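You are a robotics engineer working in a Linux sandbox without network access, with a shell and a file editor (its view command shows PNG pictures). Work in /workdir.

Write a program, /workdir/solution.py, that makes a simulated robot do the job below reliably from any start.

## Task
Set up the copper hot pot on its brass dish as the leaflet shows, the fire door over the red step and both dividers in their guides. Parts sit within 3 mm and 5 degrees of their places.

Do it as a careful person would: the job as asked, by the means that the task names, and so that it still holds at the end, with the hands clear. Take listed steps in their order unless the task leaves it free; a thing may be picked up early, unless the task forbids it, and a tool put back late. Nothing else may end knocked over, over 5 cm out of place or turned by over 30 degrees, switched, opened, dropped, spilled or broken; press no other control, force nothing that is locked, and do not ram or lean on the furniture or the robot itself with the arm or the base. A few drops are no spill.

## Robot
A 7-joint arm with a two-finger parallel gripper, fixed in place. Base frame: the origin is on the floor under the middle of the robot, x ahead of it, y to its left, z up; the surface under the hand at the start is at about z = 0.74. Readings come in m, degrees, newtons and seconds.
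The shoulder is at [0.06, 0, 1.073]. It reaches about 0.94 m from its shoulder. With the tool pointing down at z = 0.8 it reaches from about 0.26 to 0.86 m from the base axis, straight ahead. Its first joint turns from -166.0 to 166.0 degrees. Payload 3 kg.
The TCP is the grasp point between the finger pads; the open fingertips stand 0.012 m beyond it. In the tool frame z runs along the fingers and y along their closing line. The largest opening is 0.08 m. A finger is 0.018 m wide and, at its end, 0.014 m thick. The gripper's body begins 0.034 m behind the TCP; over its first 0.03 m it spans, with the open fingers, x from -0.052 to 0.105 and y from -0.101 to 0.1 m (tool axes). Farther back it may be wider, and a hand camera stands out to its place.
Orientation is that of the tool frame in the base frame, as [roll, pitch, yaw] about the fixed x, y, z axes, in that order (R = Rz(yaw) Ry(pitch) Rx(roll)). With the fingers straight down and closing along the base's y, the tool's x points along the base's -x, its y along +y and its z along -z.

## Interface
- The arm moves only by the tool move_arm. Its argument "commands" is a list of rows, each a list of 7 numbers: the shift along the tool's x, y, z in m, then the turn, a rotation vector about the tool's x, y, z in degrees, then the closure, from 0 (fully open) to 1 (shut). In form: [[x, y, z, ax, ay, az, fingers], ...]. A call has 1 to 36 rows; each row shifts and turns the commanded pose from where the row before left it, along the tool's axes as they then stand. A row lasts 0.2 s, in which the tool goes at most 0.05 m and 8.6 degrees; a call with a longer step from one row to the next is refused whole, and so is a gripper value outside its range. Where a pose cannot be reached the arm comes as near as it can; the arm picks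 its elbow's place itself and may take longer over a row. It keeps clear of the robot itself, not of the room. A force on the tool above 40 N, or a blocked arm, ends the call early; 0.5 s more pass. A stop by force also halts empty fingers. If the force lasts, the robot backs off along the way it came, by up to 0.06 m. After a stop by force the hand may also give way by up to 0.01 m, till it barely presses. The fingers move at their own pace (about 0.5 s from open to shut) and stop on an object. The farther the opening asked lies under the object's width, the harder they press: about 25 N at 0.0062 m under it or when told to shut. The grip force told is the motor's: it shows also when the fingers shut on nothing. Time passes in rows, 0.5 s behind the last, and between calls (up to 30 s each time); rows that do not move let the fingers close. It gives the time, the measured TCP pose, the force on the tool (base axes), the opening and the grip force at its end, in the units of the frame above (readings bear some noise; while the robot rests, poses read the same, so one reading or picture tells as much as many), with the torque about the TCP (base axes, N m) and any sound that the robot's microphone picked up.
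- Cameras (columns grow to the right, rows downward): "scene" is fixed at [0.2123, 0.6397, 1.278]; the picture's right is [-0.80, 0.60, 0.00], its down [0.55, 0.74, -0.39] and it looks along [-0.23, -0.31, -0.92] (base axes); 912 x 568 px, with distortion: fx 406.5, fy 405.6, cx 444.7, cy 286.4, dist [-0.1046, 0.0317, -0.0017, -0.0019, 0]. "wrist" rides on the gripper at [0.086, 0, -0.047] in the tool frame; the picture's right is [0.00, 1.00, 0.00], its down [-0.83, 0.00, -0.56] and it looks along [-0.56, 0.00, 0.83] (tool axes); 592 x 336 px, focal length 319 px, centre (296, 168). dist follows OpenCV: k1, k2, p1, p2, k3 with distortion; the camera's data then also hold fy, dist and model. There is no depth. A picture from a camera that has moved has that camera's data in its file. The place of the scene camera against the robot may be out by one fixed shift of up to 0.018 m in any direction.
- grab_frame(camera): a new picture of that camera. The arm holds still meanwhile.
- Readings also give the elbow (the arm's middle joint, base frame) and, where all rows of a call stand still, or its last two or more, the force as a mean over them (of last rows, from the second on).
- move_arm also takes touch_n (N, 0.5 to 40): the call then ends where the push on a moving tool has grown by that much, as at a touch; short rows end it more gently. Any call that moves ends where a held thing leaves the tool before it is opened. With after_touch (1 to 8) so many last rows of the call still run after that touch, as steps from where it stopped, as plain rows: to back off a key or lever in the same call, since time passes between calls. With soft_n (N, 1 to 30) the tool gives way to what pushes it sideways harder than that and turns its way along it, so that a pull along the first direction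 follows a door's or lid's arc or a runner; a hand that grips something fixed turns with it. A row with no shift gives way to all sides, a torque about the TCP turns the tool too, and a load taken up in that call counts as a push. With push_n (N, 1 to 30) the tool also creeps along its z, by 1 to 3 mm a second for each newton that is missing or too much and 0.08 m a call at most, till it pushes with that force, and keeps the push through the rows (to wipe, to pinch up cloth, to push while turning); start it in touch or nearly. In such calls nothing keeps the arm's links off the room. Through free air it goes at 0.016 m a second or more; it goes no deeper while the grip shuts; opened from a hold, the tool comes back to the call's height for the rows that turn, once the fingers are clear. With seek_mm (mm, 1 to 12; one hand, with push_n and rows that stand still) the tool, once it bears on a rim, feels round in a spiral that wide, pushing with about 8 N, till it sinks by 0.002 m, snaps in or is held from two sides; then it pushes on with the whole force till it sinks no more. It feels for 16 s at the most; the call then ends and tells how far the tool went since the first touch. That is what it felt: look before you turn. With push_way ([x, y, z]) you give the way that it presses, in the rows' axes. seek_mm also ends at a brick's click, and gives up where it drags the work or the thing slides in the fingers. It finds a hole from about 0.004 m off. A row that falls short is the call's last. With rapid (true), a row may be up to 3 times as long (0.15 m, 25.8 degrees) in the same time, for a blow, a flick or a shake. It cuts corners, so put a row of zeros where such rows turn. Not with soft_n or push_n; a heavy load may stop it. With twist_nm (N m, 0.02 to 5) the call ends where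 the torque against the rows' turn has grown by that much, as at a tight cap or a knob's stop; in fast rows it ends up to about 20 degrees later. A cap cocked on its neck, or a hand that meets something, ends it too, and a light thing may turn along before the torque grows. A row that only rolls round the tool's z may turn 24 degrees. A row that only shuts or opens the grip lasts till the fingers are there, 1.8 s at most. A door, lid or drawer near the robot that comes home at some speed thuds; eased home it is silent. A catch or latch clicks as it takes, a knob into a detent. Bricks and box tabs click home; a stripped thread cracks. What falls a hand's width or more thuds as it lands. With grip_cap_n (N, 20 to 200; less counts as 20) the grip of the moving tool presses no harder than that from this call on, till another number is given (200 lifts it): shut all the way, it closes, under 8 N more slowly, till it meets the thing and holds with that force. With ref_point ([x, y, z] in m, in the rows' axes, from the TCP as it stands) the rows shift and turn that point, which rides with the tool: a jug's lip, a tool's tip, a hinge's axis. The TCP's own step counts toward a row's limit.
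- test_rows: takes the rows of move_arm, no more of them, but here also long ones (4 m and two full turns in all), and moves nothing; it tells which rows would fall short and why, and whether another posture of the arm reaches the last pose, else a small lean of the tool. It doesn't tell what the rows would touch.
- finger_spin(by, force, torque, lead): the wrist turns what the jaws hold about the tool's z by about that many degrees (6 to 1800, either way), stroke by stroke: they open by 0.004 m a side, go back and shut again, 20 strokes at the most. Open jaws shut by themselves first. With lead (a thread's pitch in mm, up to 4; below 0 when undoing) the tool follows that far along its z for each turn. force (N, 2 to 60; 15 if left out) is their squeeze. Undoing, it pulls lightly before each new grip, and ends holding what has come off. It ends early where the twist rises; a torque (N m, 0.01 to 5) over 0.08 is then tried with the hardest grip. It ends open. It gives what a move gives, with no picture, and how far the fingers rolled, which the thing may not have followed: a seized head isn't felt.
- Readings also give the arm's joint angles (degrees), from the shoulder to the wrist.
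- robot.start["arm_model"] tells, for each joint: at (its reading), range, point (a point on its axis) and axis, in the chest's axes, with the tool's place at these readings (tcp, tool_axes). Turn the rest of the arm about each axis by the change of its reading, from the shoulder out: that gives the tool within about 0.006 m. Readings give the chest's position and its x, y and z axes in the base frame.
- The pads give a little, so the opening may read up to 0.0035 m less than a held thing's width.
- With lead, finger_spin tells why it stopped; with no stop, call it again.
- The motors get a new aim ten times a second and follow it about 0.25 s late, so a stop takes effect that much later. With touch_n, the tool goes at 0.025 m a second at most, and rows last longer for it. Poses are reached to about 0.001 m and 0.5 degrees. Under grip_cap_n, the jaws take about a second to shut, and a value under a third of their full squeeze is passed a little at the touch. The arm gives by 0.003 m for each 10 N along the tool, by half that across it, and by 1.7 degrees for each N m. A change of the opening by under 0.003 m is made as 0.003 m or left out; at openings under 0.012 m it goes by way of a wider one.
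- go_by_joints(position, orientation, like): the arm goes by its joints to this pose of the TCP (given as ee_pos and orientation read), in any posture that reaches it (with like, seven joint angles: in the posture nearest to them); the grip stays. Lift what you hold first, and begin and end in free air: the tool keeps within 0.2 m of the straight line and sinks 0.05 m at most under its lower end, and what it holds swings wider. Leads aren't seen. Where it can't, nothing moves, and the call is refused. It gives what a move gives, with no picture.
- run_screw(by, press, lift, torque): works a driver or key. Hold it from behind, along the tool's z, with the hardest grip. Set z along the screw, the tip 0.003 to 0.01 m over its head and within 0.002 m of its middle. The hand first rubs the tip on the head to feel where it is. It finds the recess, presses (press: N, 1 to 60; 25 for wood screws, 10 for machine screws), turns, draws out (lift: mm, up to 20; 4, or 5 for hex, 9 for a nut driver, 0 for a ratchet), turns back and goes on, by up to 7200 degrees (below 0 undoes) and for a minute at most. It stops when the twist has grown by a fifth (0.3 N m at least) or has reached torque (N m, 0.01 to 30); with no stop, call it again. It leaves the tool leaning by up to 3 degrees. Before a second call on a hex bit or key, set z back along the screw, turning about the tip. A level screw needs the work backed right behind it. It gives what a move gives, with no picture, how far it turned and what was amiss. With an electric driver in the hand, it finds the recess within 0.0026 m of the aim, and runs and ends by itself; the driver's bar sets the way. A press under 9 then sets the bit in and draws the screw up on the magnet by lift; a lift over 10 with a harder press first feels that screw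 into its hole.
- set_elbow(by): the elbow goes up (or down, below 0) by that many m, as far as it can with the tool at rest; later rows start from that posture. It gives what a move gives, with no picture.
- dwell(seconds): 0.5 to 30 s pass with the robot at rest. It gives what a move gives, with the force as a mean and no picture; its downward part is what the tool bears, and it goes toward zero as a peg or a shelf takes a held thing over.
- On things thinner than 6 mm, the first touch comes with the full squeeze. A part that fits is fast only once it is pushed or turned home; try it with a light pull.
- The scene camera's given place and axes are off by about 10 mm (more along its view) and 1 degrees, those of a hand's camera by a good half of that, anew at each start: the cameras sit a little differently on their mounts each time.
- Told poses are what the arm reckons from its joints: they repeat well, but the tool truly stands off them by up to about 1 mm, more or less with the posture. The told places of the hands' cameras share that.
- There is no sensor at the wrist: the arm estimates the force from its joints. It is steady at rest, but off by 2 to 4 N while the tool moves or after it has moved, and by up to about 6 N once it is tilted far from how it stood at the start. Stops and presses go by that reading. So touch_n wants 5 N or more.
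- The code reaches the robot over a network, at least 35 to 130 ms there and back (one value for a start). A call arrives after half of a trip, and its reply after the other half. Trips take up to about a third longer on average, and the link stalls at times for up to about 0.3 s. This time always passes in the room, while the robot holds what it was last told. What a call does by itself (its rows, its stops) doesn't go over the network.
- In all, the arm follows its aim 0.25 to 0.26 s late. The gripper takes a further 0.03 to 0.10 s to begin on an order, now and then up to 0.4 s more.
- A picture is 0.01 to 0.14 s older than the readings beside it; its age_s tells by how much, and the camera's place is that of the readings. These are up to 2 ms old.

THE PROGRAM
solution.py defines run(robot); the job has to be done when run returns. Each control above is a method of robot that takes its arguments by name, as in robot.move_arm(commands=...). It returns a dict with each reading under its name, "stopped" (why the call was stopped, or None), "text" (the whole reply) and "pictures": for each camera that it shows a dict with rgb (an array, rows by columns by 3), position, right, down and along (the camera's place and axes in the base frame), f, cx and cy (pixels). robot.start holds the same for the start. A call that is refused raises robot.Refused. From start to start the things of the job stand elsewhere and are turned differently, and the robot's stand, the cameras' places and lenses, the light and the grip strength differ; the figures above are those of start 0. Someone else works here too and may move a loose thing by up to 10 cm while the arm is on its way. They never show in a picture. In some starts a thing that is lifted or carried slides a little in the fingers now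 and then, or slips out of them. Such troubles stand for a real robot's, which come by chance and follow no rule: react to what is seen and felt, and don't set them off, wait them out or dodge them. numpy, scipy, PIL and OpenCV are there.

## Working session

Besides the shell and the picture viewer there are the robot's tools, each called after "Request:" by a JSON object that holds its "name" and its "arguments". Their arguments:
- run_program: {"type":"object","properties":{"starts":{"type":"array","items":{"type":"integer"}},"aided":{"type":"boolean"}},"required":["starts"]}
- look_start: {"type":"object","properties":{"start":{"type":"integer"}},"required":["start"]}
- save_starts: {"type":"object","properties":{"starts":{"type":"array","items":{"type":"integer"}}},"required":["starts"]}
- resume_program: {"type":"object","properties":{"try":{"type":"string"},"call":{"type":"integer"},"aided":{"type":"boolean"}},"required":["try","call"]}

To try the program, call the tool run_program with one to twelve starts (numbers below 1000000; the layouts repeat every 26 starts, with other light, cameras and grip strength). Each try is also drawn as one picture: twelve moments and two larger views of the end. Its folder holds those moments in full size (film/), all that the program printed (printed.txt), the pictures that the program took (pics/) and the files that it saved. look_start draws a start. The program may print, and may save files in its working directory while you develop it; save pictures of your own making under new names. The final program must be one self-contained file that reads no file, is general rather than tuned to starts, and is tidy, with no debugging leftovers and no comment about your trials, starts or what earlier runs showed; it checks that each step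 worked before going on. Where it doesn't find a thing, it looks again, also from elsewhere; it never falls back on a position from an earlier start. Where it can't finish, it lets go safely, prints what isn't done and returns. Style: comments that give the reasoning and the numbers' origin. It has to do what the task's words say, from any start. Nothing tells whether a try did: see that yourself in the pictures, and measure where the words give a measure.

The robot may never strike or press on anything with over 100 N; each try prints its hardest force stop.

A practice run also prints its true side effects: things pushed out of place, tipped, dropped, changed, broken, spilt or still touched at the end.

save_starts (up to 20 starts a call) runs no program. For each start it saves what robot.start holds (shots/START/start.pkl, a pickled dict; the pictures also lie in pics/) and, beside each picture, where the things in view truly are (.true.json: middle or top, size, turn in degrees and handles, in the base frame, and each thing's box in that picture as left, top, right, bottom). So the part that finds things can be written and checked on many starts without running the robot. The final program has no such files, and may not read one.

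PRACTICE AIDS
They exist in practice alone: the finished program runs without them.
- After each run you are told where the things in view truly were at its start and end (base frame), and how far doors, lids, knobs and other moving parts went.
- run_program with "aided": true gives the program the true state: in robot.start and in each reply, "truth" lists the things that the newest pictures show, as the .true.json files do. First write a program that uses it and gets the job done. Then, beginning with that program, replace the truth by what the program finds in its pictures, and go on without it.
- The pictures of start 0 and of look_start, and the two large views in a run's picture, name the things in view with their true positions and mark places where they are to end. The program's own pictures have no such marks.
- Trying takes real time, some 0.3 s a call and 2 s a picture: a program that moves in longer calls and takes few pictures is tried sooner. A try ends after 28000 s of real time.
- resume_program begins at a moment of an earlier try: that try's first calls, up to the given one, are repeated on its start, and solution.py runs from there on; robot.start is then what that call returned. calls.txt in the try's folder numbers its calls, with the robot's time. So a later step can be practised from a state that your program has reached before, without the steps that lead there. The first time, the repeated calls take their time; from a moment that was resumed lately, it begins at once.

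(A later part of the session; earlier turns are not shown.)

```bash
cd /workdir && ls -la . src dev runs && cat dev/build.sh && cat src/a_geometry.py src/b_shapes.py
```

```text
.:
total 96
drwxr-xr-x  9 agent agent  4096 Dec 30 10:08 .
drwxr-xr-x 22 root  root   4096 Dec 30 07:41 ..
drwxr-xr-x  2 agent agent  4096 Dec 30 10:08 __pycache__
drwxr-xr-x  2 agent agent  4096 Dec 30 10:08 dev
drwxr-xr-x  2 agent agent  4096 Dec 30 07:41 pics
drwxr-xr-x  9 agent agent  4096 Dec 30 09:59 runs
drwxr-xr-x 28 agent agent  4096 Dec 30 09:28 shots
-rw-r--r--  1 agent agent 59512 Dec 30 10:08 solution.py
drwxr-xr-x  2 agent agent  4096 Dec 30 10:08 src
drwxr-xr-x  3 agent agent  4096 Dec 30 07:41 start0

dev:
total 68
drwxr-xr-x 2 agent agent 4096 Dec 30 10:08 .
drwxr-xr-x 9 agent agent 4096 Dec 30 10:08 ..
-rw-r--r-- 1 agent agent 2144 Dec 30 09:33 base.py
-rwxr-xr-x 1 agent agent  176 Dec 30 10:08 build.sh
-rw-r--r-- 1 agent agent 1830 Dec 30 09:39 cal0.py
-rw-r--r-- 1 agent agent 1619 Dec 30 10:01 col.py
-rw-r--r-- 1 agent agent  495 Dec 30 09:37 crop.py
-rw-r--r-- 1 agent agent 1628 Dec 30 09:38 geo.py
-rw-r--r-- 1 agent agent  542 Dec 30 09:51 lg.py
-rw-r--r-- 1 agent agent  599 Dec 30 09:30 mont.py
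-rw-r--r-- 1 agent agent 2064 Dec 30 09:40 rect.py
-rw-r--r-- 1 agent agent 1317 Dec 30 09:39 rz.py
-rw-r--r-- 1 agent agent 1405 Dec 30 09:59 side.py
-rw-r--r-- 1 agent agent 1687 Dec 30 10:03 t1.py
-rw-r--r-- 1 agent agent 4254 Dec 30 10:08 tail.py
-rw-r--r-- 1 agent agent 1037 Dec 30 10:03 vt.py

runs:
total 36
drwxr-xr-x 9 agent agent 4096 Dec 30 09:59 .
drwxr-xr-x 9 agent agent 4096 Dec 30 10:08 ..
drwxr-xr-x 3 agent agent 4096 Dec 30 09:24 002_start1
drwxr-xr-x 4 agent agent 4096 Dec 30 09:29 004_start22
drwxr-xr-x 4 agent agent 4096 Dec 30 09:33 005_start25
drwxr-xr-x 4 agent agent 4096 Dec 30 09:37 006_start25
drwxr-xr-x 4 agent agent 4096 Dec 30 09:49 007_start20
drwxr-xr-x 4 agent agent 4096 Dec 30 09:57 008_start20
drwxr-xr-x 4 agent agent 4096 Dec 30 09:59 009_start13

src:
total 72
drwxr-xr-x 2 agent agent  4096 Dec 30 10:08 .
drwxr-xr-x 9 agent agent  4096 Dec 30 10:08 ..
-rw-r--r-- 1 agent agent  2287 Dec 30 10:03 a_geometry.py
-rw-r--r-- 1 agent agent  9745 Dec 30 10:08 b_shapes.py
-rw-r--r-- 1 agent agent 16229 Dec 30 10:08 c_vision.py
-rw-r--r-- 1 agent agent  5908 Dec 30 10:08 d_arm.py
-rw-r--r-- 1 agent agent 21089 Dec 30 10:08 e_job.py
#!/bin/bash
cd /workdir; cat src/[0a-z]_*.py > solution.py
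if [ "$1" != final ]; then cat dev/tail.py >> solution.py; fi
python3 -m py_compile solution.py && wc -l solution.py
import itertools

import cv2
import numpy as np
from scipy.spatial.transform import Rotation

MM = 0.001
UP = np.array([0.0, 0.0, 1.0])


# ---------------------------------------------------------------- geometry

def turn(axis, degrees):
    """The rotation matrix for a turn about a unit axis."""
    return Rotation.from_rotvec(np.asarray(axis, float) * np.radians(degrees)).as_matrix()


def unit(v):
    return v / (np.linalg.norm(v, axis=-1, keepdims=True) + 1e-12)


def level(degrees):
    """The level unit vector that points toward this heading."""
    return np.array([np.cos(np.radians(degrees)), np.sin(np.radians(degrees)), 0.0])


def heading_of(v):
    return float(np.degrees(np.arctan2(v[1], v[0])))


def wrap(degrees, period=360.0):
    return (degrees + period / 2) % period - period / 2


def angle_between(a, b):
    return float(np.degrees(np.arccos(np.clip(np.dot(unit(a), unit(b)), -1, 1))))


def swing(a, b):
    """The shortest rotation that takes direction a to direction b."""
    axis = np.cross(a, b)
    if np.linalg.norm(axis) < 1e-9:
        axis = np.cross(a, [0.6, 0.8, 0.0])
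    return turn(unit(axis), angle_between(a, b))


def lattice(*ranges):
    """All points with their x, y, z taken from the three lists."""
    return np.array(list(itertools.product(*ranges)), float)


class Pose:
    """A frame: its origin p and its axes, the columns of R."""

    def __init__(self, p=(0, 0, 0), R=np.eye(3)):
        self.p, self.R = np.array(p, float), np.array(R, float)

    def __call__(self, points):
        return np.asarray(points) @ self.R.T + self.p

    def __mul__(self, other):
        return Pose(self(other.p), self.R @ other.R)

    def local(self, points):
        return (points - self.p) @ self.R

    def inverse(self):
        return Pose(-self.p @ self.R, self.R.T)

    def shifted(self, by):
        return Pose(self.p + by, self.R)

    def turned(self, R, pivot):
        return Pose(pivot + R @ (self.p - pivot), R @ self.R)

    @property
    def axis(self):
        return self.R[:, 2]

    @property
    def tilt(self):
        return angle_between(self.axis, UP)

    @property
    def yaw(self):
        return heading_of(swing(self.axis, UP) @ self.R[:, 0])


def upright(p, yaw):
    return Pose(p, turn(UP, yaw))


# ---------------------------------------------------------------- the parts
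# Each part has its origin in the middle of its foot and z up. The figures are
# mm, measured on the parts. An edge is an array of rows [point, direction].

SPACING = 3.0   # mm between the sample points of an edge


def line(*corners):
    """The edge that runs straight from corner to corner."""
    rows = []
    for a, b in zip(np.array(corners[:-1], float), np.array(corners[1:], float)):
        n = max(1, round(np.linalg.norm(b - a) / SPACING))
        rows += [[(a + (b - a) * (i + 0.5) / n) * MM, unit(b - a)] for i in range(n)]
    return np.array(rows)


def polar(r, degrees, z):
    return r * level(degrees) + z * UP


def arc(r, z, start=0.0, end=360.0):
    """An edge round the axis. Big circles need no more than 90 points."""
    n = max(2, round(min(np.radians(r) / SPACING, 0.25) * (end - start)))
    angles = start + (np.arange(n) + 0.5) * (end - start) / n
    return np.array([[polar(r, a, z) * MM, level(a + 90)] for a in angles])


def both_sides(edge):
    """An edge together with its twin half a turn round the axis."""
    return np.concatenate([edge, edge * [-1, -1, 1]])


def rings(*circles):
    return np.concatenate([arc(r, z) for r, z in circles])


class Shape:
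    """What a part looks like and the room that it takes.

    edges: where the picture changes sharply. skin: for each colour, places that show it.
    keys, key_skin: those of them that tell how the part is turned.
    period: the turn after which it looks the same, 0 for a round part.
    """

    def __init__(self, name, hull, edges, skin, keys=None, key_skin=None, period=0):
        self.name, self.hull, self.period = name, hull, period
        self.edges, self.skin = edges, skin
        self.keys, self.key_skin = keys, key_skin or {}
        self.radius = np.hypot(hull[:, 0], hull[:, 1]).max()
        self.height = hull[:, 2].max()
        self.middle = UP * self.height / 2

    def distance(self, points):
        """How far points (own frame) are from the part; below 0 inside it."""
        raise NotImplementedError

    def limbs(self, eye):
        """The edges where a curved wall turns out of the sight of this eye."""
        return np.empty((0, 2, 3))

    def hides(self, points, eye):
        """Which of the points (own frame) the part hides from the eye."""
        toward = unit(eye - points)
        span = np.hypot(self.radius, self.height / 2)
        nearest = ((self.middle - points) * toward).sum(axis=1)
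        along = np.maximum(nearest - span, 1.5 * MM)[:, None] + np.arange(0, 2 * min(span, 0.11), 1.5 * MM)
        return self.distance(points[:, None] + toward[:, None] * along[..., None]).min(axis=1) < -0.6 * MM


class Turned(Shape):
    """A part that is its section, a counter-clockwise polygon of (r, z), spun round z."""

    CELL, BORDER = 0.25, 40.0   # mm: grain and margin of the table of distances

    def __init__(self, name, section, **looks):
        self.section = np.array(section, float)
        hull = [arc(r, z)[::3, 0] for r, z in section if r > 0]
        super().__init__(name, np.concatenate(hull), **looks)
        cells = (self.section + [0, self.BORDER]) / self.CELL
        size = (cells.max(axis=0) + self.BORDER / self.CELL).astype(int)
        solid = np.zeros(size[::-1], np.uint8)
        cv2.fillPoly(solid, [np.round(cells).astype(np.int32)], 1)
        outside, inside = (cv2.distanceTransform(m, cv2.DIST_L2, 5) for m in (1 - solid, solid))
        self.table = (outside - np.maximum(inside - 1, 0)) * self.CELL * MM

    def distance(self, points):
        cell = self.CELL * MM
        i = np.hypot(points[..., 0], points[..., 1]) / cell + 0.5
        j = (points[..., 2] + self.BORDER * MM) / cell + 0.5
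        rows, columns = self.table.shape
        return self.table[np.clip(j.astype(int), 0, rows - 1),
                          np.minimum(i.astype(int), columns - 1)]

    def limbs(self, eye):
        out, height, toward = np.hypot(eye[0], eye[1]) / MM, eye[2] / MM, heading_of(eye)
        found = [super().limbs(eye)]
        for (r0, z0), (r1, z1) in zip(self.section, self.section[1:]):
            if z1 - z0 > 3.5:   # an outer wall that is long enough to be seen
                cosine = (r0 + (r1 - r0) / (z1 - z0) * (height - z0)) / max(out, 1e-6)
                if abs(cosine) < 1:
                    for a in toward + np.degrees(np.arccos(cosine)) * np.array([-1, 1]):
                        found.append(line(polar(r0, a, z0), polar(r1, a, z1)))
        return np.concatenate(found)


class Box(Shape):
    """A part that is a plain block of this size."""

    def __init__(self, name, size, **looks):
        self.half = np.array(size) * MM / 2
        hull = lattice(*[np.linspace(-h, h, min(int(h / 0.004), 5) + 2) for h in self.half])
        super().__init__(name, hull + UP * self.half[2], **looks)

    def distance(self, points):
        beyond = np.abs(points - self.middle) - self.half
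        return np.linalg.norm(np.maximum(beyond, 0), axis=-1) + np.minimum(beyond.max(axis=-1), 0)


# The board's front edge, toward -y, is the robot's side. Two racks on it hold the dividers.
BOARD = Box('bamboo board', (740, 340, 12), skin={}, edges=line(
    (-370, -170, 12), (370, -170, 12), (370, 170, 12), (-370, 170, 12), (-370, -170, 12))[::3])
RACK = Box('rack', (12, 36, 12), skin={}, edges=None)
RACKS = [Pose(np.array([x, -115, 12]) * MM) for x in (230, 310)]

DISH = Turned(
    'brass dish',
    [(0, 0), (73, 0), (85, 12), (85, 14), (82, 14), (72, 4), (50, 4), (50, 10), (49, 12),
     (47, 12), (47, 4), (28, 4), (28, 8), (26, 8), (25, 4), (0, 4)],
    edges=rings((85, 14), (82, 14), (72, 4), (47, 12), (26, 8)),
    skin={'brass': rings((78, 10), (37, 4), (12, 4))},
    keys=np.concatenate([
        line((-13, -50, 17), (13, -50, 17)), line((-13, -66, 17), (13, -66, 17)),
        line((-17, -50, 13), (-17, -66, 13)), line((17, -50, 13), (17, -66, 13))]),
    key_skin={'red': np.concatenate([line((-15, y, 16), (15, y, 16)) for y in (-53, -58, -63)])},
    period=360)

HOLDER = Turned(
    'fuel holder',
    [(0, 0), (24, 0), (24, 21), (23, 22), (21, 22), (20.5, 20), (20.5, 3), (0, 3)],
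    edges=rings((24, 0), (23.7, 21), (21, 22), (20.5, 3)),
    skin={'steel': rings((22, 22), (14, 3), (14, 0))})

BLOCK = Turned(
    'fuel block',
    [(0, 0), (17, 0), (18.5, 1.5), (18.5, 26.5), (17, 28), (0, 28)],
    edges=rings((18.2, 1), (18.2, 27)),
    skin={'pink': rings((13, 0), (18.5, 7), (18.5, 21), (13, 28))})

BURNER = Turned(
    'burner ring',
    [(25, 0), (28, 0), (28, 23), (25, 26), (11.5, 26), (11.5, 22), (22, 22), (22, 8), (25, 8)],
    edges=rings((28, 0), (28, 23), (25, 26), (11.5, 26), (25, 0)),
    skin={'black': rings((28, 6), (28, 18), (21, 26), (18, 22))})

# The fire door, 46 degrees wide and 41 high, faces -y. The pot's keys go into two
# notches on the x axis, 16 degrees wide and 8 deep.
DOOR = [(-113, 0), (-113, 30), (-110, 36), (-102, 40.5), (-90, 41), (-78, 40.5), (-70, 36),
        (-67, 30), (-67, 0)]
STAND = Turned(
    'fire stand',
    [(51.7, 0), (55.3, 0), (55.3, 62), (51.7, 62)],
    edges=rings((51.7, 62), (55.3, 62), (55.3, 0), (51.7, 0)),
    skin={'copper': rings((55.3, 55), (51.7, 50), (55.3, 14), (51.7, 14))},
    keys=np.concatenate(
        [line(*[polar(r, a, z) for a, z in DOOR]) for r in (51.7, 55.3)]
        + [both_sides(line(*[polar(r, a, z) for a, z in ((-8, 62), (-8, 54), (8, 54), (8, 62))]))
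           for r in (51.7, 55.3)]
        + [both_sides(line(polar(51.7, a, 62), polar(55.3, a, 62))) for a in (-8, 8)]),
    key_skin={'not copper': np.concatenate(
        [arc(r, z, -108, -72) for r in (51.7, 55.3) for z in (8, 20, 32)])},
    period=360)

# The handles lie on the x axis, the guides for the dividers on the y axis.
POT = Turned(
    'copper pot',
    [(47, 0), (50, 0), (50, 8), (72, 8), (83, 20), (88, 61), (97, 61), (97, 64), (86, 64),
     (81, 22), (71, 12), (28, 12), (25, 50), (21, 80), (20.5, 102), (18.3, 102), (18.3, 80),
     (25, 8), (47, 8)],
    edges=rings((97, 64), (86, 64), (20.5, 102), (18.3, 102)),
    skin={'steel': rings((91, 64), (50, 12)), 'copper': rings((21, 90), (24, 60))},
    keys=both_sides(np.concatenate(
        [line((x, -11, 52), (x, 11, 52)) for x in (110, 115)]
        + [line((x, y0, 50), (x, y1, 50)) for x in (-4, 4) for y0, y1 in ((27, 35), (73, 83))])),
    key_skin={'brass': both_sides(line((98, -18, 52), (107, -18, 52), (112.5, -12, 52),
                                       (112.5, 12, 52), (107, 18, 52), (98, 18, 52)))},
    period=180)

DIVIDER = Box(
    'broth divider', (3, 50, 44),
    edges=np.concatenate([line((x, -25, 0), (x, -25, 44), (x, 25, 44), (x, 25, 0), (x, -25, 0))
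                          for x in (-1.5, 1.5)]),
    skin={'steel': line((0, -25, 44), (0, 25, 44))},
    period=180)

LID = Turned(
    'ring lid',
    [(81, 0), (84, 0), (84, 6), (92, 6), (92, 7.5), (26, 27), (26, 36), (22, 36), (22, 24),
     (81, 6)],
    edges=rings((92, 7.5), (62.5, 16.5), (57, 18), (26, 36), (22, 36)),
    skin={'copper': rings((78, 11.7), (42, 22.3))})

FLUE = Turned(
    'flue pipe',
    [(13, 0), (15, 0), (16.5, 2), (16.5, 10), (21.3, 10), (21.3, 14), (19.7, 17), (18.3, 59),
     (20, 60), (20, 63), (16, 63), (16, 20), (13, 10)],
    edges=rings((20, 63), (16, 63), (21.3, 10), (15.5, 0.5), (13, 0)),
    skin={'copper': rings((18.6, 52), (19, 38), (19.5, 24))})

CAP = Turned(
    'damper cap',
    [(0, 0), (13, 0), (14.5, 2), (14.5, 7), (21, 7), (21, 8.5), (6, 14), (8, 16), (8, 26),
     (5.5, 29), (0, 29)],
    edges=rings((21, 8), (13.5, 0.5), (7.5, 15), (7.7, 26.5), (5.5, 29)),
    skin={'brass': rings((17, 10), (12, 11.9), (18, 7), (9, 0)), 'dark': rings((8, 21), (3, 29))})
```

```bash
cd /workdir && cat src/c_vision.py
```

```text
# ---------------------------------------------------------------- pictures

# The hand camera in the tool frame, from the robot's data sheet.
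CAMERA = Pose([0.086, 0, -0.047], np.column_stack(
    [[0, 1, 0], unit(np.array([-0.827, 0, -0.563])), unit(np.array([-0.563, 0, 0.827]))]))
DIRECTIONS = 8   # into so many the directions of edges are sorted
CHANCE = 0.3     # what an edge scores, out of 1, where the picture tells nothing


def step(x, low, high):
    """Runs from 0 at low to 1 at high."""
    return np.clip((x - low) / (high - low), 0, 1)


class Optics:
    """What all pictures of the hand camera share: its slip on the mount, and the light."""

    def __init__(self):
        self.slip = Pose()
        self.wood = None   # the board's redness and yellowness in this light


class View:
    """One picture of the hand camera."""

    def __init__(self, picture, opening, optics):
        axes = np.column_stack([picture[k] for k in ('right', 'down', 'along')])
        self.told = Pose(picture['position'], Rotation.from_matrix(axes).as_matrix())
        self.tool = self.told * CAMERA.inverse()
        self.optics, self.opening = optics, opening
        self.f, self.centre = picture['f'], np.array([picture['cx'], picture['cy']]) - 0.5
        self.rgb = np.asarray(picture['rgb'], np.float32)
        self.lab = cv2.GaussianBlur(cv2.cvtColor(self.rgb / 255, cv2.COLOR_RGB2Lab), (0, 0), 0.6)
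        self.open = self.beside_fingers()
        self.maps = {}
        self.blockers = []   # (shape, pose) of things that may stand in the way

    @property
    def camera(self):
        return self.told * self.optics.slip

    def project(self, points):
        q = self.camera.local(points)
        return q[..., :2] / np.maximum(q[..., 2:], 0.01) * self.f + self.centre

    def beside_fingers(self):
        """The pixels that the fingers leave free, less a margin."""
        free = np.ones(self.rgb.shape[:2], np.uint8)
        gap = self.opening / 2
        finger = np.concatenate([lattice([-0.01, 0.01], [gap - 0.001, gap + 0.016], [0.0135]),
                                 lattice([-0.012, 0.012], [gap - 0.001, gap + 0.027], [-0.02])])
        for side in (-1, 1):
            outline = self.project(self.tool(finger * [1, side, 1])).astype(np.int32)
            cv2.fillConvexPoly(free, cv2.convexHull(outline), 0)
        return cv2.erode(free, np.ones((7, 7)), borderValue=0) > 0

    def cells(self, pixels):
        """Row and column of pixels; those outside the picture land on its closed border."""
        rows, columns = self.open.shape
        return (np.clip(pixels[..., 1] + 0.5, 0, rows - 1).astype(int),
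                np.clip(pixels[..., 0] + 0.5, 0, columns - 1).astype(int))

    def tints(self):
        """Redness, yellowness and brightness as logarithms, so that light only shifts them."""
        r, g, b = np.log(cv2.blur(self.rgb, (3, 3)) + 4).transpose(2, 0, 1)
        return r - g, g - b, g

    def wood_tint(self):
        """The commonest tint among those that bamboo has under ordinary light."""
        red, yellow, _ = self.tints()
        counts, reds, yellows = np.histogram2d(red.ravel(), yellow.ravel(), (26, 40),
                                               ((0.05, 0.31), (0.19, 0.59)))
        counts = cv2.GaussianBlur(counts, (0, 0), 2)
        i, j = np.unravel_index(counts.argmax(), counts.shape)
        return counts.max(), (reds[i] + 0.005, yellows[j] + 0.005)

    def colour(self, name):
        """How well each pixel shows a colour, from -1 to 1. Tints count from the board's."""
        if name not in self.maps:
            red, yellow, bright = self.tints()
            red, yellow = red - self.optics.wood[0], yellow - self.optics.wood[1]
            wood = (np.abs(red) < 0.05) & (np.abs(yellow) < 0.1)
            bright = bright - np.median(bright[wood] if wood.mean() > 0.03 else bright)
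            grey = step(red, 0.0, -0.08) * step(yellow, -0.08, -0.2)
            copper = step(red, 0.08, 0.2) * step(yellow, -0.2, -0.08)
            for key, fit in {
                    'pink': step(red, 0.05, 0.15) * step(red, 0.65, 0.5) * step(yellow, -0.2, -0.35),
                    'red': step(red, 0.3, 0.5) * step(yellow, -0.05, -0.2),
                    'brass': step(red, 0.3, 0.18) * step(yellow - red, 0.08, 0.2) * step(red, -0.2, -0.1),
                    'black': step(bright, -0.3, -0.55) * np.maximum(grey, step(bright, -1.0, -1.4)),
                    'dark': step(bright, -0.1, -0.45),
                    'steel': grey * step(bright, -0.7, -0.3),
                    'copper': copper, 'not copper': 1 - copper}.items():
                self.maps[key] = np.where(self.open, 2 * fit - 1, 0).astype(np.float32)
        return self.maps[name]

    def edge_map(self, slack):
        """For each direction, how surely an edge runs within slack pixels, less the chance."""
        if slack not in self.maps:
            gx, gy = (cv2.Sobel(self.lab, cv2.CV_32F, *d, scale=0.125) for d in ((1, 0), (0, 1)))
            xx, xy, yy = (gx * gx).sum(2), (gx * gy).sum(2), (gy * gy).sum(2)
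            layers = []
            for a in np.arange(DIRECTIONS) * np.pi / DIRECTIONS:
                c, s = np.float32(np.cos(a)), np.float32(np.sin(a))
                across = c * c * xx + 2 * c * s * xy + s * s * yy
                # The grain is under 1 Lab unit a pixel, faint true edges are about 3.
                sure = np.maximum(3 * across - 2 * (xx + yy), 0) / (xx + yy + 5)
                sure = cv2.dilate(sure, cv2.getStructuringElement(cv2.MORPH_ELLIPSE, (slack | 1,) * 2))
                layers.append(np.where(self.open, cv2.GaussianBlur(sure, (0, 0), 0.3 + slack / 3) - CHANCE, 0))
            self.maps[slack] = np.array(layers, np.float32)
        return self.maps[slack]

    def in_sight(self, shape, pose, edge):
        """The rows of an edge that neither the part itself nor a blocker hides."""
        eye = self.camera.p
        edge = edge[~shape.hides(edge[:, 0], pose.local(eye))]
        for other, place in self.blockers:
            if other is not shape:
                edge = edge[~other.hides(place.local(pose(edge[:, 0])), place.local(eye))]
        return edge

    def trace(self, shape, pose, keyed):
        """The part's edges in sight: their points, their pixels and their normals there."""
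        edge = [shape.edges, shape.limbs(pose.local(self.camera.p))]
        if keyed and shape.keys is not None:
            edge.append(shape.keys)
        edge = self.in_sight(shape, pose, np.concatenate(edge))
        pixels = self.project(pose(edge[:, 0]))
        along = unit(self.project(pose(edge[:, 0] + MM * edge[:, 1])) - pixels)
        return edge[:, 0], pixels, along[:, ::-1] * [1, -1]

    def patches(self, shape, pose, keyed):
        """For each colour, the points (base frame) of the part in sight that should show it."""
        for name, edge in [*shape.skin.items(), *(shape.key_skin.items() if keyed else ())]:
            yield name, pose(self.in_sight(shape, pose, edge)[:, 0])

    def scores(self, shape, pose, shifts, slack, keyed=False):
        """How well the picture shows the part at the pose, for each of many shifts."""
        camera = self.camera
        shifts = (shifts @ camera.R).astype(np.float32)

        def cells(points):
            q = camera.local(points).astype(np.float32)[:, None] + shifts
            return self.cells(q[..., :2] * (self.f / np.maximum(q[..., 2:], 0.01)) + self.centre.astype(np.float32))

        points, _, normals = self.trace(shape, pose, keyed)
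        layer = np.round(np.arctan2(normals[:, 1], normals[:, 0]) / np.pi * DIRECTIONS).astype(int)
        size = self.f / max(camera.local(pose(shape.middle))[2], 0.05)
        every = 2 if len(shifts) > 1 else 1
        total = self.edge_map(int(np.clip(round(slack * size), 1, 9)))[
            (layer[::every, None] % DIRECTIONS, *cells(pose(points[::every])))].sum(axis=0)
        for name, patch in self.patches(shape, pose, keyed):
            total += 0.4 * self.colour(name)[cells(patch[::every])].sum(axis=0)
        return total * every

    def nearest_edges(self, pixels, normals, reach):
        """How far along its normal each pixel is from an edge, and how clear that edge is."""
        offsets = np.arange(-reach - 1, reach + 1.01, 0.5)
        where = (pixels[:, None] + normals[:, None] * offsets[:, None]).astype(np.float32)
        run = cv2.remap(self.lab, where[..., 0], where[..., 1], cv2.INTER_CUBIC,
                        borderMode=cv2.BORDER_REPLICATE)
        slope = np.linalg.norm(run[:, 2:] - run[:, :-2], axis=2)
        before, here, after = slope[:, :-2], slope[:, 1:-1], slope[:, 2:]
        clear = np.where((here >= before) & (here > after), here ** 2 / (here ** 2 + 6), 0)
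        offsets = offsets[2:-2] + 0.25 * (before - after) / np.minimum(before - 2 * here + after, -1e-6)
        best = (clear * np.exp(-np.minimum((offsets / reach) ** 2, 9))).argmax(axis=1)
        rows = np.arange(len(pixels))
        clear = clear[rows, best] * self.open[self.cells(pixels)]
        return np.where(clear > 0, offsets[rows, best], 0), clear


# ---------------------------------------------------------------- fitting parts to pictures

FREE = (0.02, 0.02, 0.02, 20, 20, 20)   # how far a pose may be off: x, y, z in m, turns in degrees
FLAT = (0.02, 0.02, 1e-5, 1e-3, 1e-3, 20)


def refine(shape, pose, views, doubt=FREE, axes=np.eye(3), keyed=True, reaches=(4, 3, 2, 1.5, 1.5),
           firsts=None):
    """Slide the part's edges onto those of the pictures, by Gauss-Newton steps.

    doubt holds the pose near its start, along the given axes. With firsts, the poses that
    fit each view by itself, the camera's slip on its mount is solved for as well.
    """
    unknowns = 12 if firsts else 6
    spread = np.array([*doubt, 0.01, 0.01, 0.01, 1, 1, 1])[:unknowns]
    spread = spread * np.tile([1, 1, 1, *np.radians([1, 1, 1])], 2)[:unknowns]
    moved = np.zeros(unknowns)
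    for i, reach in enumerate(reaches):
        normal, right = np.diag(spread ** -2), -moved / spread ** 2
        pivot = pose(shape.middle)
        for k, view in enumerate(views):
            if not firsts or i > 0:
                points, pixels, normals = view.trace(shape, pose, keyed)
            else:
                points, pixels, normals = view.trace(shape, firsts[k], keyed)
            if len(points) == 0:
                continue
            offsets, clear = view.nearest_edges(pixels, normals, reach)
            # Edges far off their fellows are another thing's: Cauchy weights. Neighbouring
            # points share their errors, so each counts as good to 1.5 pixels only.
            weights = clear / (1 + (offsets / (reach / 3)) ** 2) / 1.5 ** 2
            camera, world = view.camera, pose(points)
            offsets = offsets + ((pixels - view.project(world)) * normals).sum(axis=1)
            q = camera.local(world)
            depth = np.maximum(q[:, 2:], 0.01)
            pull = np.hstack([normals, -(normals * q[:, :2] / depth).sum(1, keepdims=True)]) * view.f / depth
            push = pull @ camera.R.T
            rows = np.hstack([push @ axes, np.cross(world - pivot, push) @ axes,
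                              -pull, -np.cross(q, pull)])[:, :unknowns]
            normal += rows.T @ (rows * weights[:, None])
            right += rows.T @ (offsets * weights)
        change = np.linalg.solve(normal, right)
        moved += change
        pose = pose.turned(Rotation.from_rotvec(axes @ change[3:6]).as_matrix(), pivot)
        pose = pose.shifted(axes @ change[:3])
        if firsts:
            views[0].optics.slip *= Pose(change[6:9], Rotation.from_rotvec(change[9:]).as_matrix())
    return pose


class Match:
    """A pose and how well the pictures bear it out.

    score ranks the poses of one part. edges and colour, from 0 to 1, are the shares of the
    part's edges and skin that are found, and seen is the share of its edges in the pictures.
    """

    def __init__(self, shape, pose, views, keyed=True):
        self.pose, hits, tints, total = pose, [np.empty(0)], [np.empty(0)], 1
        for view in views:
            _, pixels, normals = view.trace(shape, pose, keyed)
            if len(pixels):
                offsets, clear = view.nearest_edges(pixels, normals, 1.5)
                hits.append((clear * np.exp(-(offsets / 1.0) ** 2))[view.open[view.cells(pixels)]])
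                total += len(pixels)
            for name, patch in view.patches(shape, pose, keyed):
                cells = view.cells(view.project(patch))
                tints.append(view.colour(name)[cells][view.open[cells]])
        hits, tints = np.concatenate(hits), np.concatenate(tints)
        self.score = (hits - CHANCE).sum() + 0.4 * tints.sum()
        self.edges = hits.sum() / max(len(hits), 1)
        self.colour = 0.5 + tints.sum() / max(2 * len(tints), 1)
        self.seen = len(hits) / total


def best_yaw(shape, pose, views, span=None):
    """Turn the part about its own axis to where its keys show best."""
    span = span or shape.period / 2
    poses = [pose * upright((0, 0, 0), a) for a in np.arange(-span, span, 2.0)]
    return max(poses, key=lambda p: sum(v.scores(shape, p, np.zeros((1, 3)), 2 * MM, True)[0] for v in views))


def best_shift(shape, pose, views, shifts, slack):
    scores = sum(view.scores(shape, pose, shifts, slack) for view in views)
    return scores.max(), pose.shifted(shifts[scores.argmax()])


def search(shape, views, starts, shifts, slack, doubt=FREE, axes=np.eye(3), keep=4):
    """Try each start at each shift, refine the best few and give the best Match."""
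    tried = sorted((best_shift(shape, start, views, shifts, slack) for start in starts),
                   key=lambda t: -t[0])
    # A rim has two edges close together, and refining may catch the wrong one of them.
    # So a second search on a fine grid looks for a better hold nearby.
    fine = lattice(*[np.arange(-4, 5) * 0.8 * MM if d > MM else [0] for d in doubt[:3]]) @ axes.T
    poses = []
    for _, pose in tried[:keep]:
        poses.append(refine(shape, pose, views, doubt, axes, keyed=False))
        _, pose = best_shift(shape, pose, views, fine, 0.8 * MM)
        poses.append(refine(shape, pose, views, doubt, axes, keyed=False, reaches=(2, 2, 1.5, 1.5)))
    return max((Match(shape, pose, views, keyed=False) for pose in poses), key=lambda m: m.score)


def peaks(points, values, apart, count):
    """The points with the highest values that lie at least so far apart."""
    values, found = values.copy(), []
    while len(found) < count and values.max() > -np.inf:
        found.append(points[values.argmax()])
        values[np.linalg.norm(points - found[-1], axis=1) < apart] = -np.inf
    return found


def spots(shape, views, places):
    """For each place, how much more of the part's colour is there than round about."""
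    colour, size = next(iter(shape.skin)), max(shape.radius, shape.height / 2)
    inner, outer = ([r * size * level(a) for r in radii for a in range(0, 360, 30)]
                    for radii in ((0.35, 0.7), (1.9,)))
    total, count = np.zeros(len(places)), np.full(len(places), 0.5)
    for view in views:
        here, around = (view.colour(colour)[view.cells(view.project(places[:, None] + ring))].mean(axis=1)
                        for ring in (inner, outer))
        seen = view.open[view.cells(view.project(places))]
        total += (here - 0.7 * around) * seen
        count += seen
    return total / count


def cloud(span, pitch, rise=0.0):
    """Shifts on a grid within a level circle, and up and down by rise."""
    across, up = (np.arange(-(s // pitch), s // pitch + 1) * pitch for s in (span, rise))
    shifts = lattice(across, across, up)
    return shifts[np.hypot(shifts[:, 0], shifts[:, 1]) <= span + 1e-9]


def leanings(shape, middle, tilts, yaw=0.0):
    """Poses with the same middle, tilted by these angles toward all sides."""
    poses = []
    for tilt in tilts:
        sides = 1 if tilt in (0, 180) else 8 if tilt < 20 else 16
        for a in np.arange(sides) * 360 / sides:
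            R = turn(level(a), tilt) @ turn(UP, yaw)
            poses.append(Pose(middle - R @ shape.middle, R))
    return poses
```

```bash
cd /workdir && cat src/d_arm.py && cat dev/tail.py
```

```text
# ---------------------------------------------------------------- the arm

SHOULDER = np.array([0.06, 0.0, 1.073])
STRETCH = 0.713        # upper arm and forearm reach 0.719 m; the rest keeps the elbow bent
BEARINGS = (-100, 190)  # the last joint allows -119 to 209 degrees; the elbow takes a share
WIDE = 0.08            # the largest opening


class Trouble(Exception):
    """A step went wrong in a way that a fresh look and another try may mend."""


class Slipped(Trouble):
    """The part is no longer between the fingers."""


def pointing_down(heading):
    """The tool's axes with the fingers straight down and the camera facing the heading."""
    return np.column_stack([-level(heading), level(heading + 90), -UP])


def azimuth(p):
    return heading_of(p - SHOULDER)


def split(tool):
    """A tool's turn as its lean off the vertical (a rotation vector) and its bearing.

    The bearing is the camera's heading less the arm's, which is what the last joint sets.
    """
    lean = swing(-UP, tool.axis)
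    heading = heading_of(-lean.T @ tool.R[:, 0])
    middle = np.mean(BEARINGS)
    return Rotation.from_matrix(lean).as_rotvec(), middle + wrap(heading - azimuth(tool.p) - middle)


def wrist_of(tool):
    """The wrist's centre: 0.207 m behind the TCP and 0.088 m off its axis (arm_model)."""
    back = tool.p - 0.207 * tool.axis
    inward = SHOULDER - back
    return back + 0.088 * unit(inward - tool.axis * (inward @ tool.axis))


def overreach(tool):
    return np.linalg.norm(wrist_of(tool) - SHOULDER) - STRETCH


def reachable(tool):
    return overreach(tool) <= 0 and BEARINGS[0] <= split(tool)[1] <= BEARINGS[1]


def drawn_in(tool):
    """The same pose, moved toward the shoulder if the arm would be overstretched."""
    excess = max(overreach(tool) - 0.003, 0)
    return tool.shifted(-excess * level(azimuth(tool.p)))


def between(a, b, stride):
    """Poses on the way from a to b, turning the way round that the last joint allows."""
    (lean_a, bearing_a), (lean_b, bearing_b) = split(a), split(b)
    start, end = azimuth(a.p) + bearing_a, azimuth(b.p) + bearing_b
    degrees = abs(end - start) + np.degrees(np.linalg.norm(lean_b - lean_a))
    # A row may turn 8.6 degrees; slow rows turn less.
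    n = int(max(np.linalg.norm(b.p - a.p) / stride, degrees / min(7.5, 300 * stride))) + 1
    return [Pose(a.p + s * (b.p - a.p),
                 Rotation.from_rotvec(lean_a + s * (lean_b - lean_a)).as_matrix()
                 @ pointing_down(start + s * (end - start))) for s in np.arange(1, n + 1) / n]


def hand_points(opening):
    """Points on the outside of fingers, gripper and wrist in the tool frame."""
    gap = opening / 2 / MM
    finger = np.concatenate([lattice([-9, 0, 9], [gap, gap + thick / 2, gap + thick], [z]) for z, thick
                             in ((12, 14), (6, 14), (0, 15), (-8, 17), (-16, 20), (-25, 24))])
    across = np.linspace(-101, 101, 21)
    return MM * np.concatenate([
        finger, finger * [1, -1, 1],
        lattice([-18, 0, 18], across, [-34]), lattice([-24, 24], across, [-48, -70, -95]),
        lattice([-30, -41, -52], [-18, 0, 18], [-45, -78]),                  # the box on its back
        [[x, y, z] for x, z in ((40, -70), (55, -70), (70, -63), (85, -54), (101, -45), (115, -70))
         for y in (-20, 0, 20)],                                             # the hand camera
        [polar(r, a, z) for r, z in ((55, -110), (55, -150), (60, -200)) for a in range(0, 360, 30)]])


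class Arm:
    """Moves the tool through poses of the base frame and watches over what it holds."""

    def __init__(self, robot):
        self.robot, self.reading = robot, robot.start
        self.opening = WIDE   # the one asked
        self.held = None      # the width of what is held

    @property
    def tool(self):
        return Pose(self.reading['ee_pos'],
                    Rotation.from_euler('xyz', self.reading['orientation'], degrees=True).as_matrix())

    @property
    def width(self):
        return self.reading['grip_width']

    def rows(self, goals, stride):
        rows, at = [], self.tool
        for goal in goals:
            for pose in between(at, goal, stride):
                change = at.inverse() * pose
                spin = Rotation.from_matrix(change.R).as_rotvec(degrees=True)
                rows.append([*change.p.tolist(), *spin.tolist(), 1 - self.opening / WIDE])
                at = pose
        return rows

    def send(self, rows, **options):
        """Run rows and tell whether they were stopped."""
        for i in range(0, len(rows), 36):
            self.reading = self.robot.move_arm(commands=rows[i:i + 36], **options)
            # Empty fingers shut: the width falls by at least half.
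            if self.held and self.width < self.held / 2:
                self.held = None
                raise Slipped('it slipped out of the fingers')
            if self.reading['stopped']:
                return True
        return False

    def move(self, *goals, stride=0.04):
        """Go through free air. A still row at the end lets the arm settle."""
        rows = self.rows(goals, stride)
        if self.send(rows + [[0.0] * 6 + rows[-1][6:]]):
            raise Trouble('a move was stopped: ' + self.reading['stopped'])
        if np.linalg.norm(self.tool.p - goals[-1].p) > 0.01:
            raise Trouble('the arm fell short of its goal')

    def feel(self, goal, stride=0.001, newtons=6):
        """Go slowly, and tell whether something was touched. The force is good to 4 N."""
        return self.send(self.rows([goal], stride), touch_n=newtons)

    def set_fingers(self, opening):
        self.opening, self.held = opening, None
        self.send([[0.0] * 6 + [1 - opening / WIDE]])

    def can_follow(self, *goals):
        rows = self.rows(goals, 0.05)
        return len(rows) > 36 or not self.robot.test_rows(commands=rows)['would fall short']




# ======== practice harness (not part of the final program) ========
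import pickle, time, traceback, inspect
np.set_printoptions(precision=1, suppress=True, linewidth=200)
LOG=[]; TRUTH={}; EVENTS=[]
class Proxy:
    def __init__(s,r): s.r=r; s.start=r.start; s.Refused=r.Refused; s.t=0; s.n=0
    def __getattr__(s,k):
        f=getattr(s.r,k)
        def g(**a):
            o=f(**a); s.n+=1
            s.t=o.get('time',s.t)
            if k=='move_arm':
                EVENTS.append((s.n,s.t,o['ee_pos'],o['grip_width'],o['stopped'],o['contact_force'],o['joint angles'],len(a['commands']),inspect.stack()[3].function))
                if o['stopped'] and 'as much as was asked' not in o['stopped']: print('   [call %d t=%.0f] STOP %s at %s'%(s.n,s.t,o['stopped'][:70],o['ee_pos']))
            if k=='grab_frame':
                s.last=o
            return o
        return g
def _truth(name,near):
    c=[t for t in LOG[-1]['truth'] if t['name']==name]
    return min(c,key=lambda t:np.linalg.norm(np.array(t['centre'])-near)) if c else None
def cmp(tag,shape,pose,m=None):
    if pose is None: print('  ',tag,shape.name,'NONE'); return
    mid=pose(shape.middle); t=_truth(shape.name,mid)
    o='   %-8s %-13s'%(tag,shape.name)
    o+=' err %s tilt %.1f/%d'%((mid-t['centre'])*1000,pose.tilt,t['tilt']) if t else ' at %s tilt %.1f'%(mid*1000,pose.tilt)
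    if shape.period: o+=' yaw %.1f/%s'%(pose.yaw,t and t['yaw'])
    if m: o+=' e%.2f c%.2f s%.2f'%(m.edges,m.colour,m.seen)
    print(o)
def hook(name):
    def deco(fn):
        old=getattr(Job,name)
        setattr(Job,name,lambda self,*a,**k: fn(self,lambda: old(self,*a,**k),*a,**k))
    return deco
@hook('picture')
def _(job,call):
    v=call(); o=job.robot.last
    st=[f.function for f in inspect.stack() if f.function in Job.__dict__ and f.function not in('picture','look','work')]
    LOG.append(dict(name=st[0] if st else '',part=getattr(job,'now',''),pic=o['pictures']['wrist'],w=job.arm.width,truth=o.get('truth',[]),slip=(job.optics.slip.p,job.optics.slip.R),wood=job.optics.wood,call=job.robot.n,
        parts=[(p.name,p.pose and (p.pose.p,p.pose.R),p.placed) for p in job.parts],load=job.load and (job.load[0].name,job.load[1].p,job.load[1].R),board=job.board and (job.board.p,job.board.R)))
    return v
@hook('calibrate')
def _(job,call):
    call(); cmp('calib',DISH,job.dish.pose); print('   slip',job.optics.slip.p*1000,Rotation.from_matrix(job.optics.slip.R).as_rotvec(degrees=True))
@hook('survey')
def _(job,call):
    call(); LOG[-1]['truth']=sum((l['truth'] for l in LOG[-3:]),[])
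    print('   board',job.board.p*1000,round(job.board.yaw,1),'missing',[p.name for p in job.parts if not p.pose])
    for p in job.parts:
        t=p.pose and _truth(p.name,p.middle)
        if t and (np.linalg.norm(p.middle-t['centre'])>.005 or abs(p.pose.tilt-t['tilt'])>10 and p.shape is not BLOCK): cmp('survey',p.shape,p.pose)
@hook('fit_in')
def _(job,call,part):
    job.now=part.name; print('== %s  call %d pic %d t=%.0f'%(part.name,job.robot.n,len(LOG),job.robot.t)); call()
@hook('locate')
def _(job,call,part):
    v=call(); cmp('locate',part.shape,part.pose,Match(part.shape,part.pose,v)); return v
@hook('seek')
def _(job,call,part):
    print('   seek, call %d pic %d'%(job.robot.n,len(LOG))); call(); cmp('seek',part.shape,part.pose)
@hook('check_hold')
def _(job,call,view):
    part,hold=job.load; cmp('hold0',part.shape,view.tool*hold); m=call(); cmp('hold',part.shape,m.pose,m); return m
@hook('seated')
def _(job,call,part,touched,gap,short):
    print('   seat: touched',touched,'gap %.1f short %.0f'%(gap*1000,short*1000),'lean %.0f bearing %.0f'%(angle_between(job.arm.tool.axis,-UP),split(job.arm.tool)[1]),job.arm.reading['contact_force'])
@hook('confirm')
def _(job,call,part):
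    call(); cmp('confirm',part.shape,part.pose)
    t=_truth(part.name,part.middle)
    if t: print('   true place',(job.dish.pose.local(np.array(t['centre']))-part.shape.middle)*1000)
_run=run
def run(robot):
    t=time.process_time(); p=Proxy(robot)
    try: _run(p)
    except Exception: print(traceback.format_exc())
    pickle.dump(LOG,open('log.pkl','wb')); pickle.dump(EVENTS,open('events.pkl','wb'))
    print('cpu %.0f s, %d pictures'%(time.process_time()-t,len(LOG)))
```

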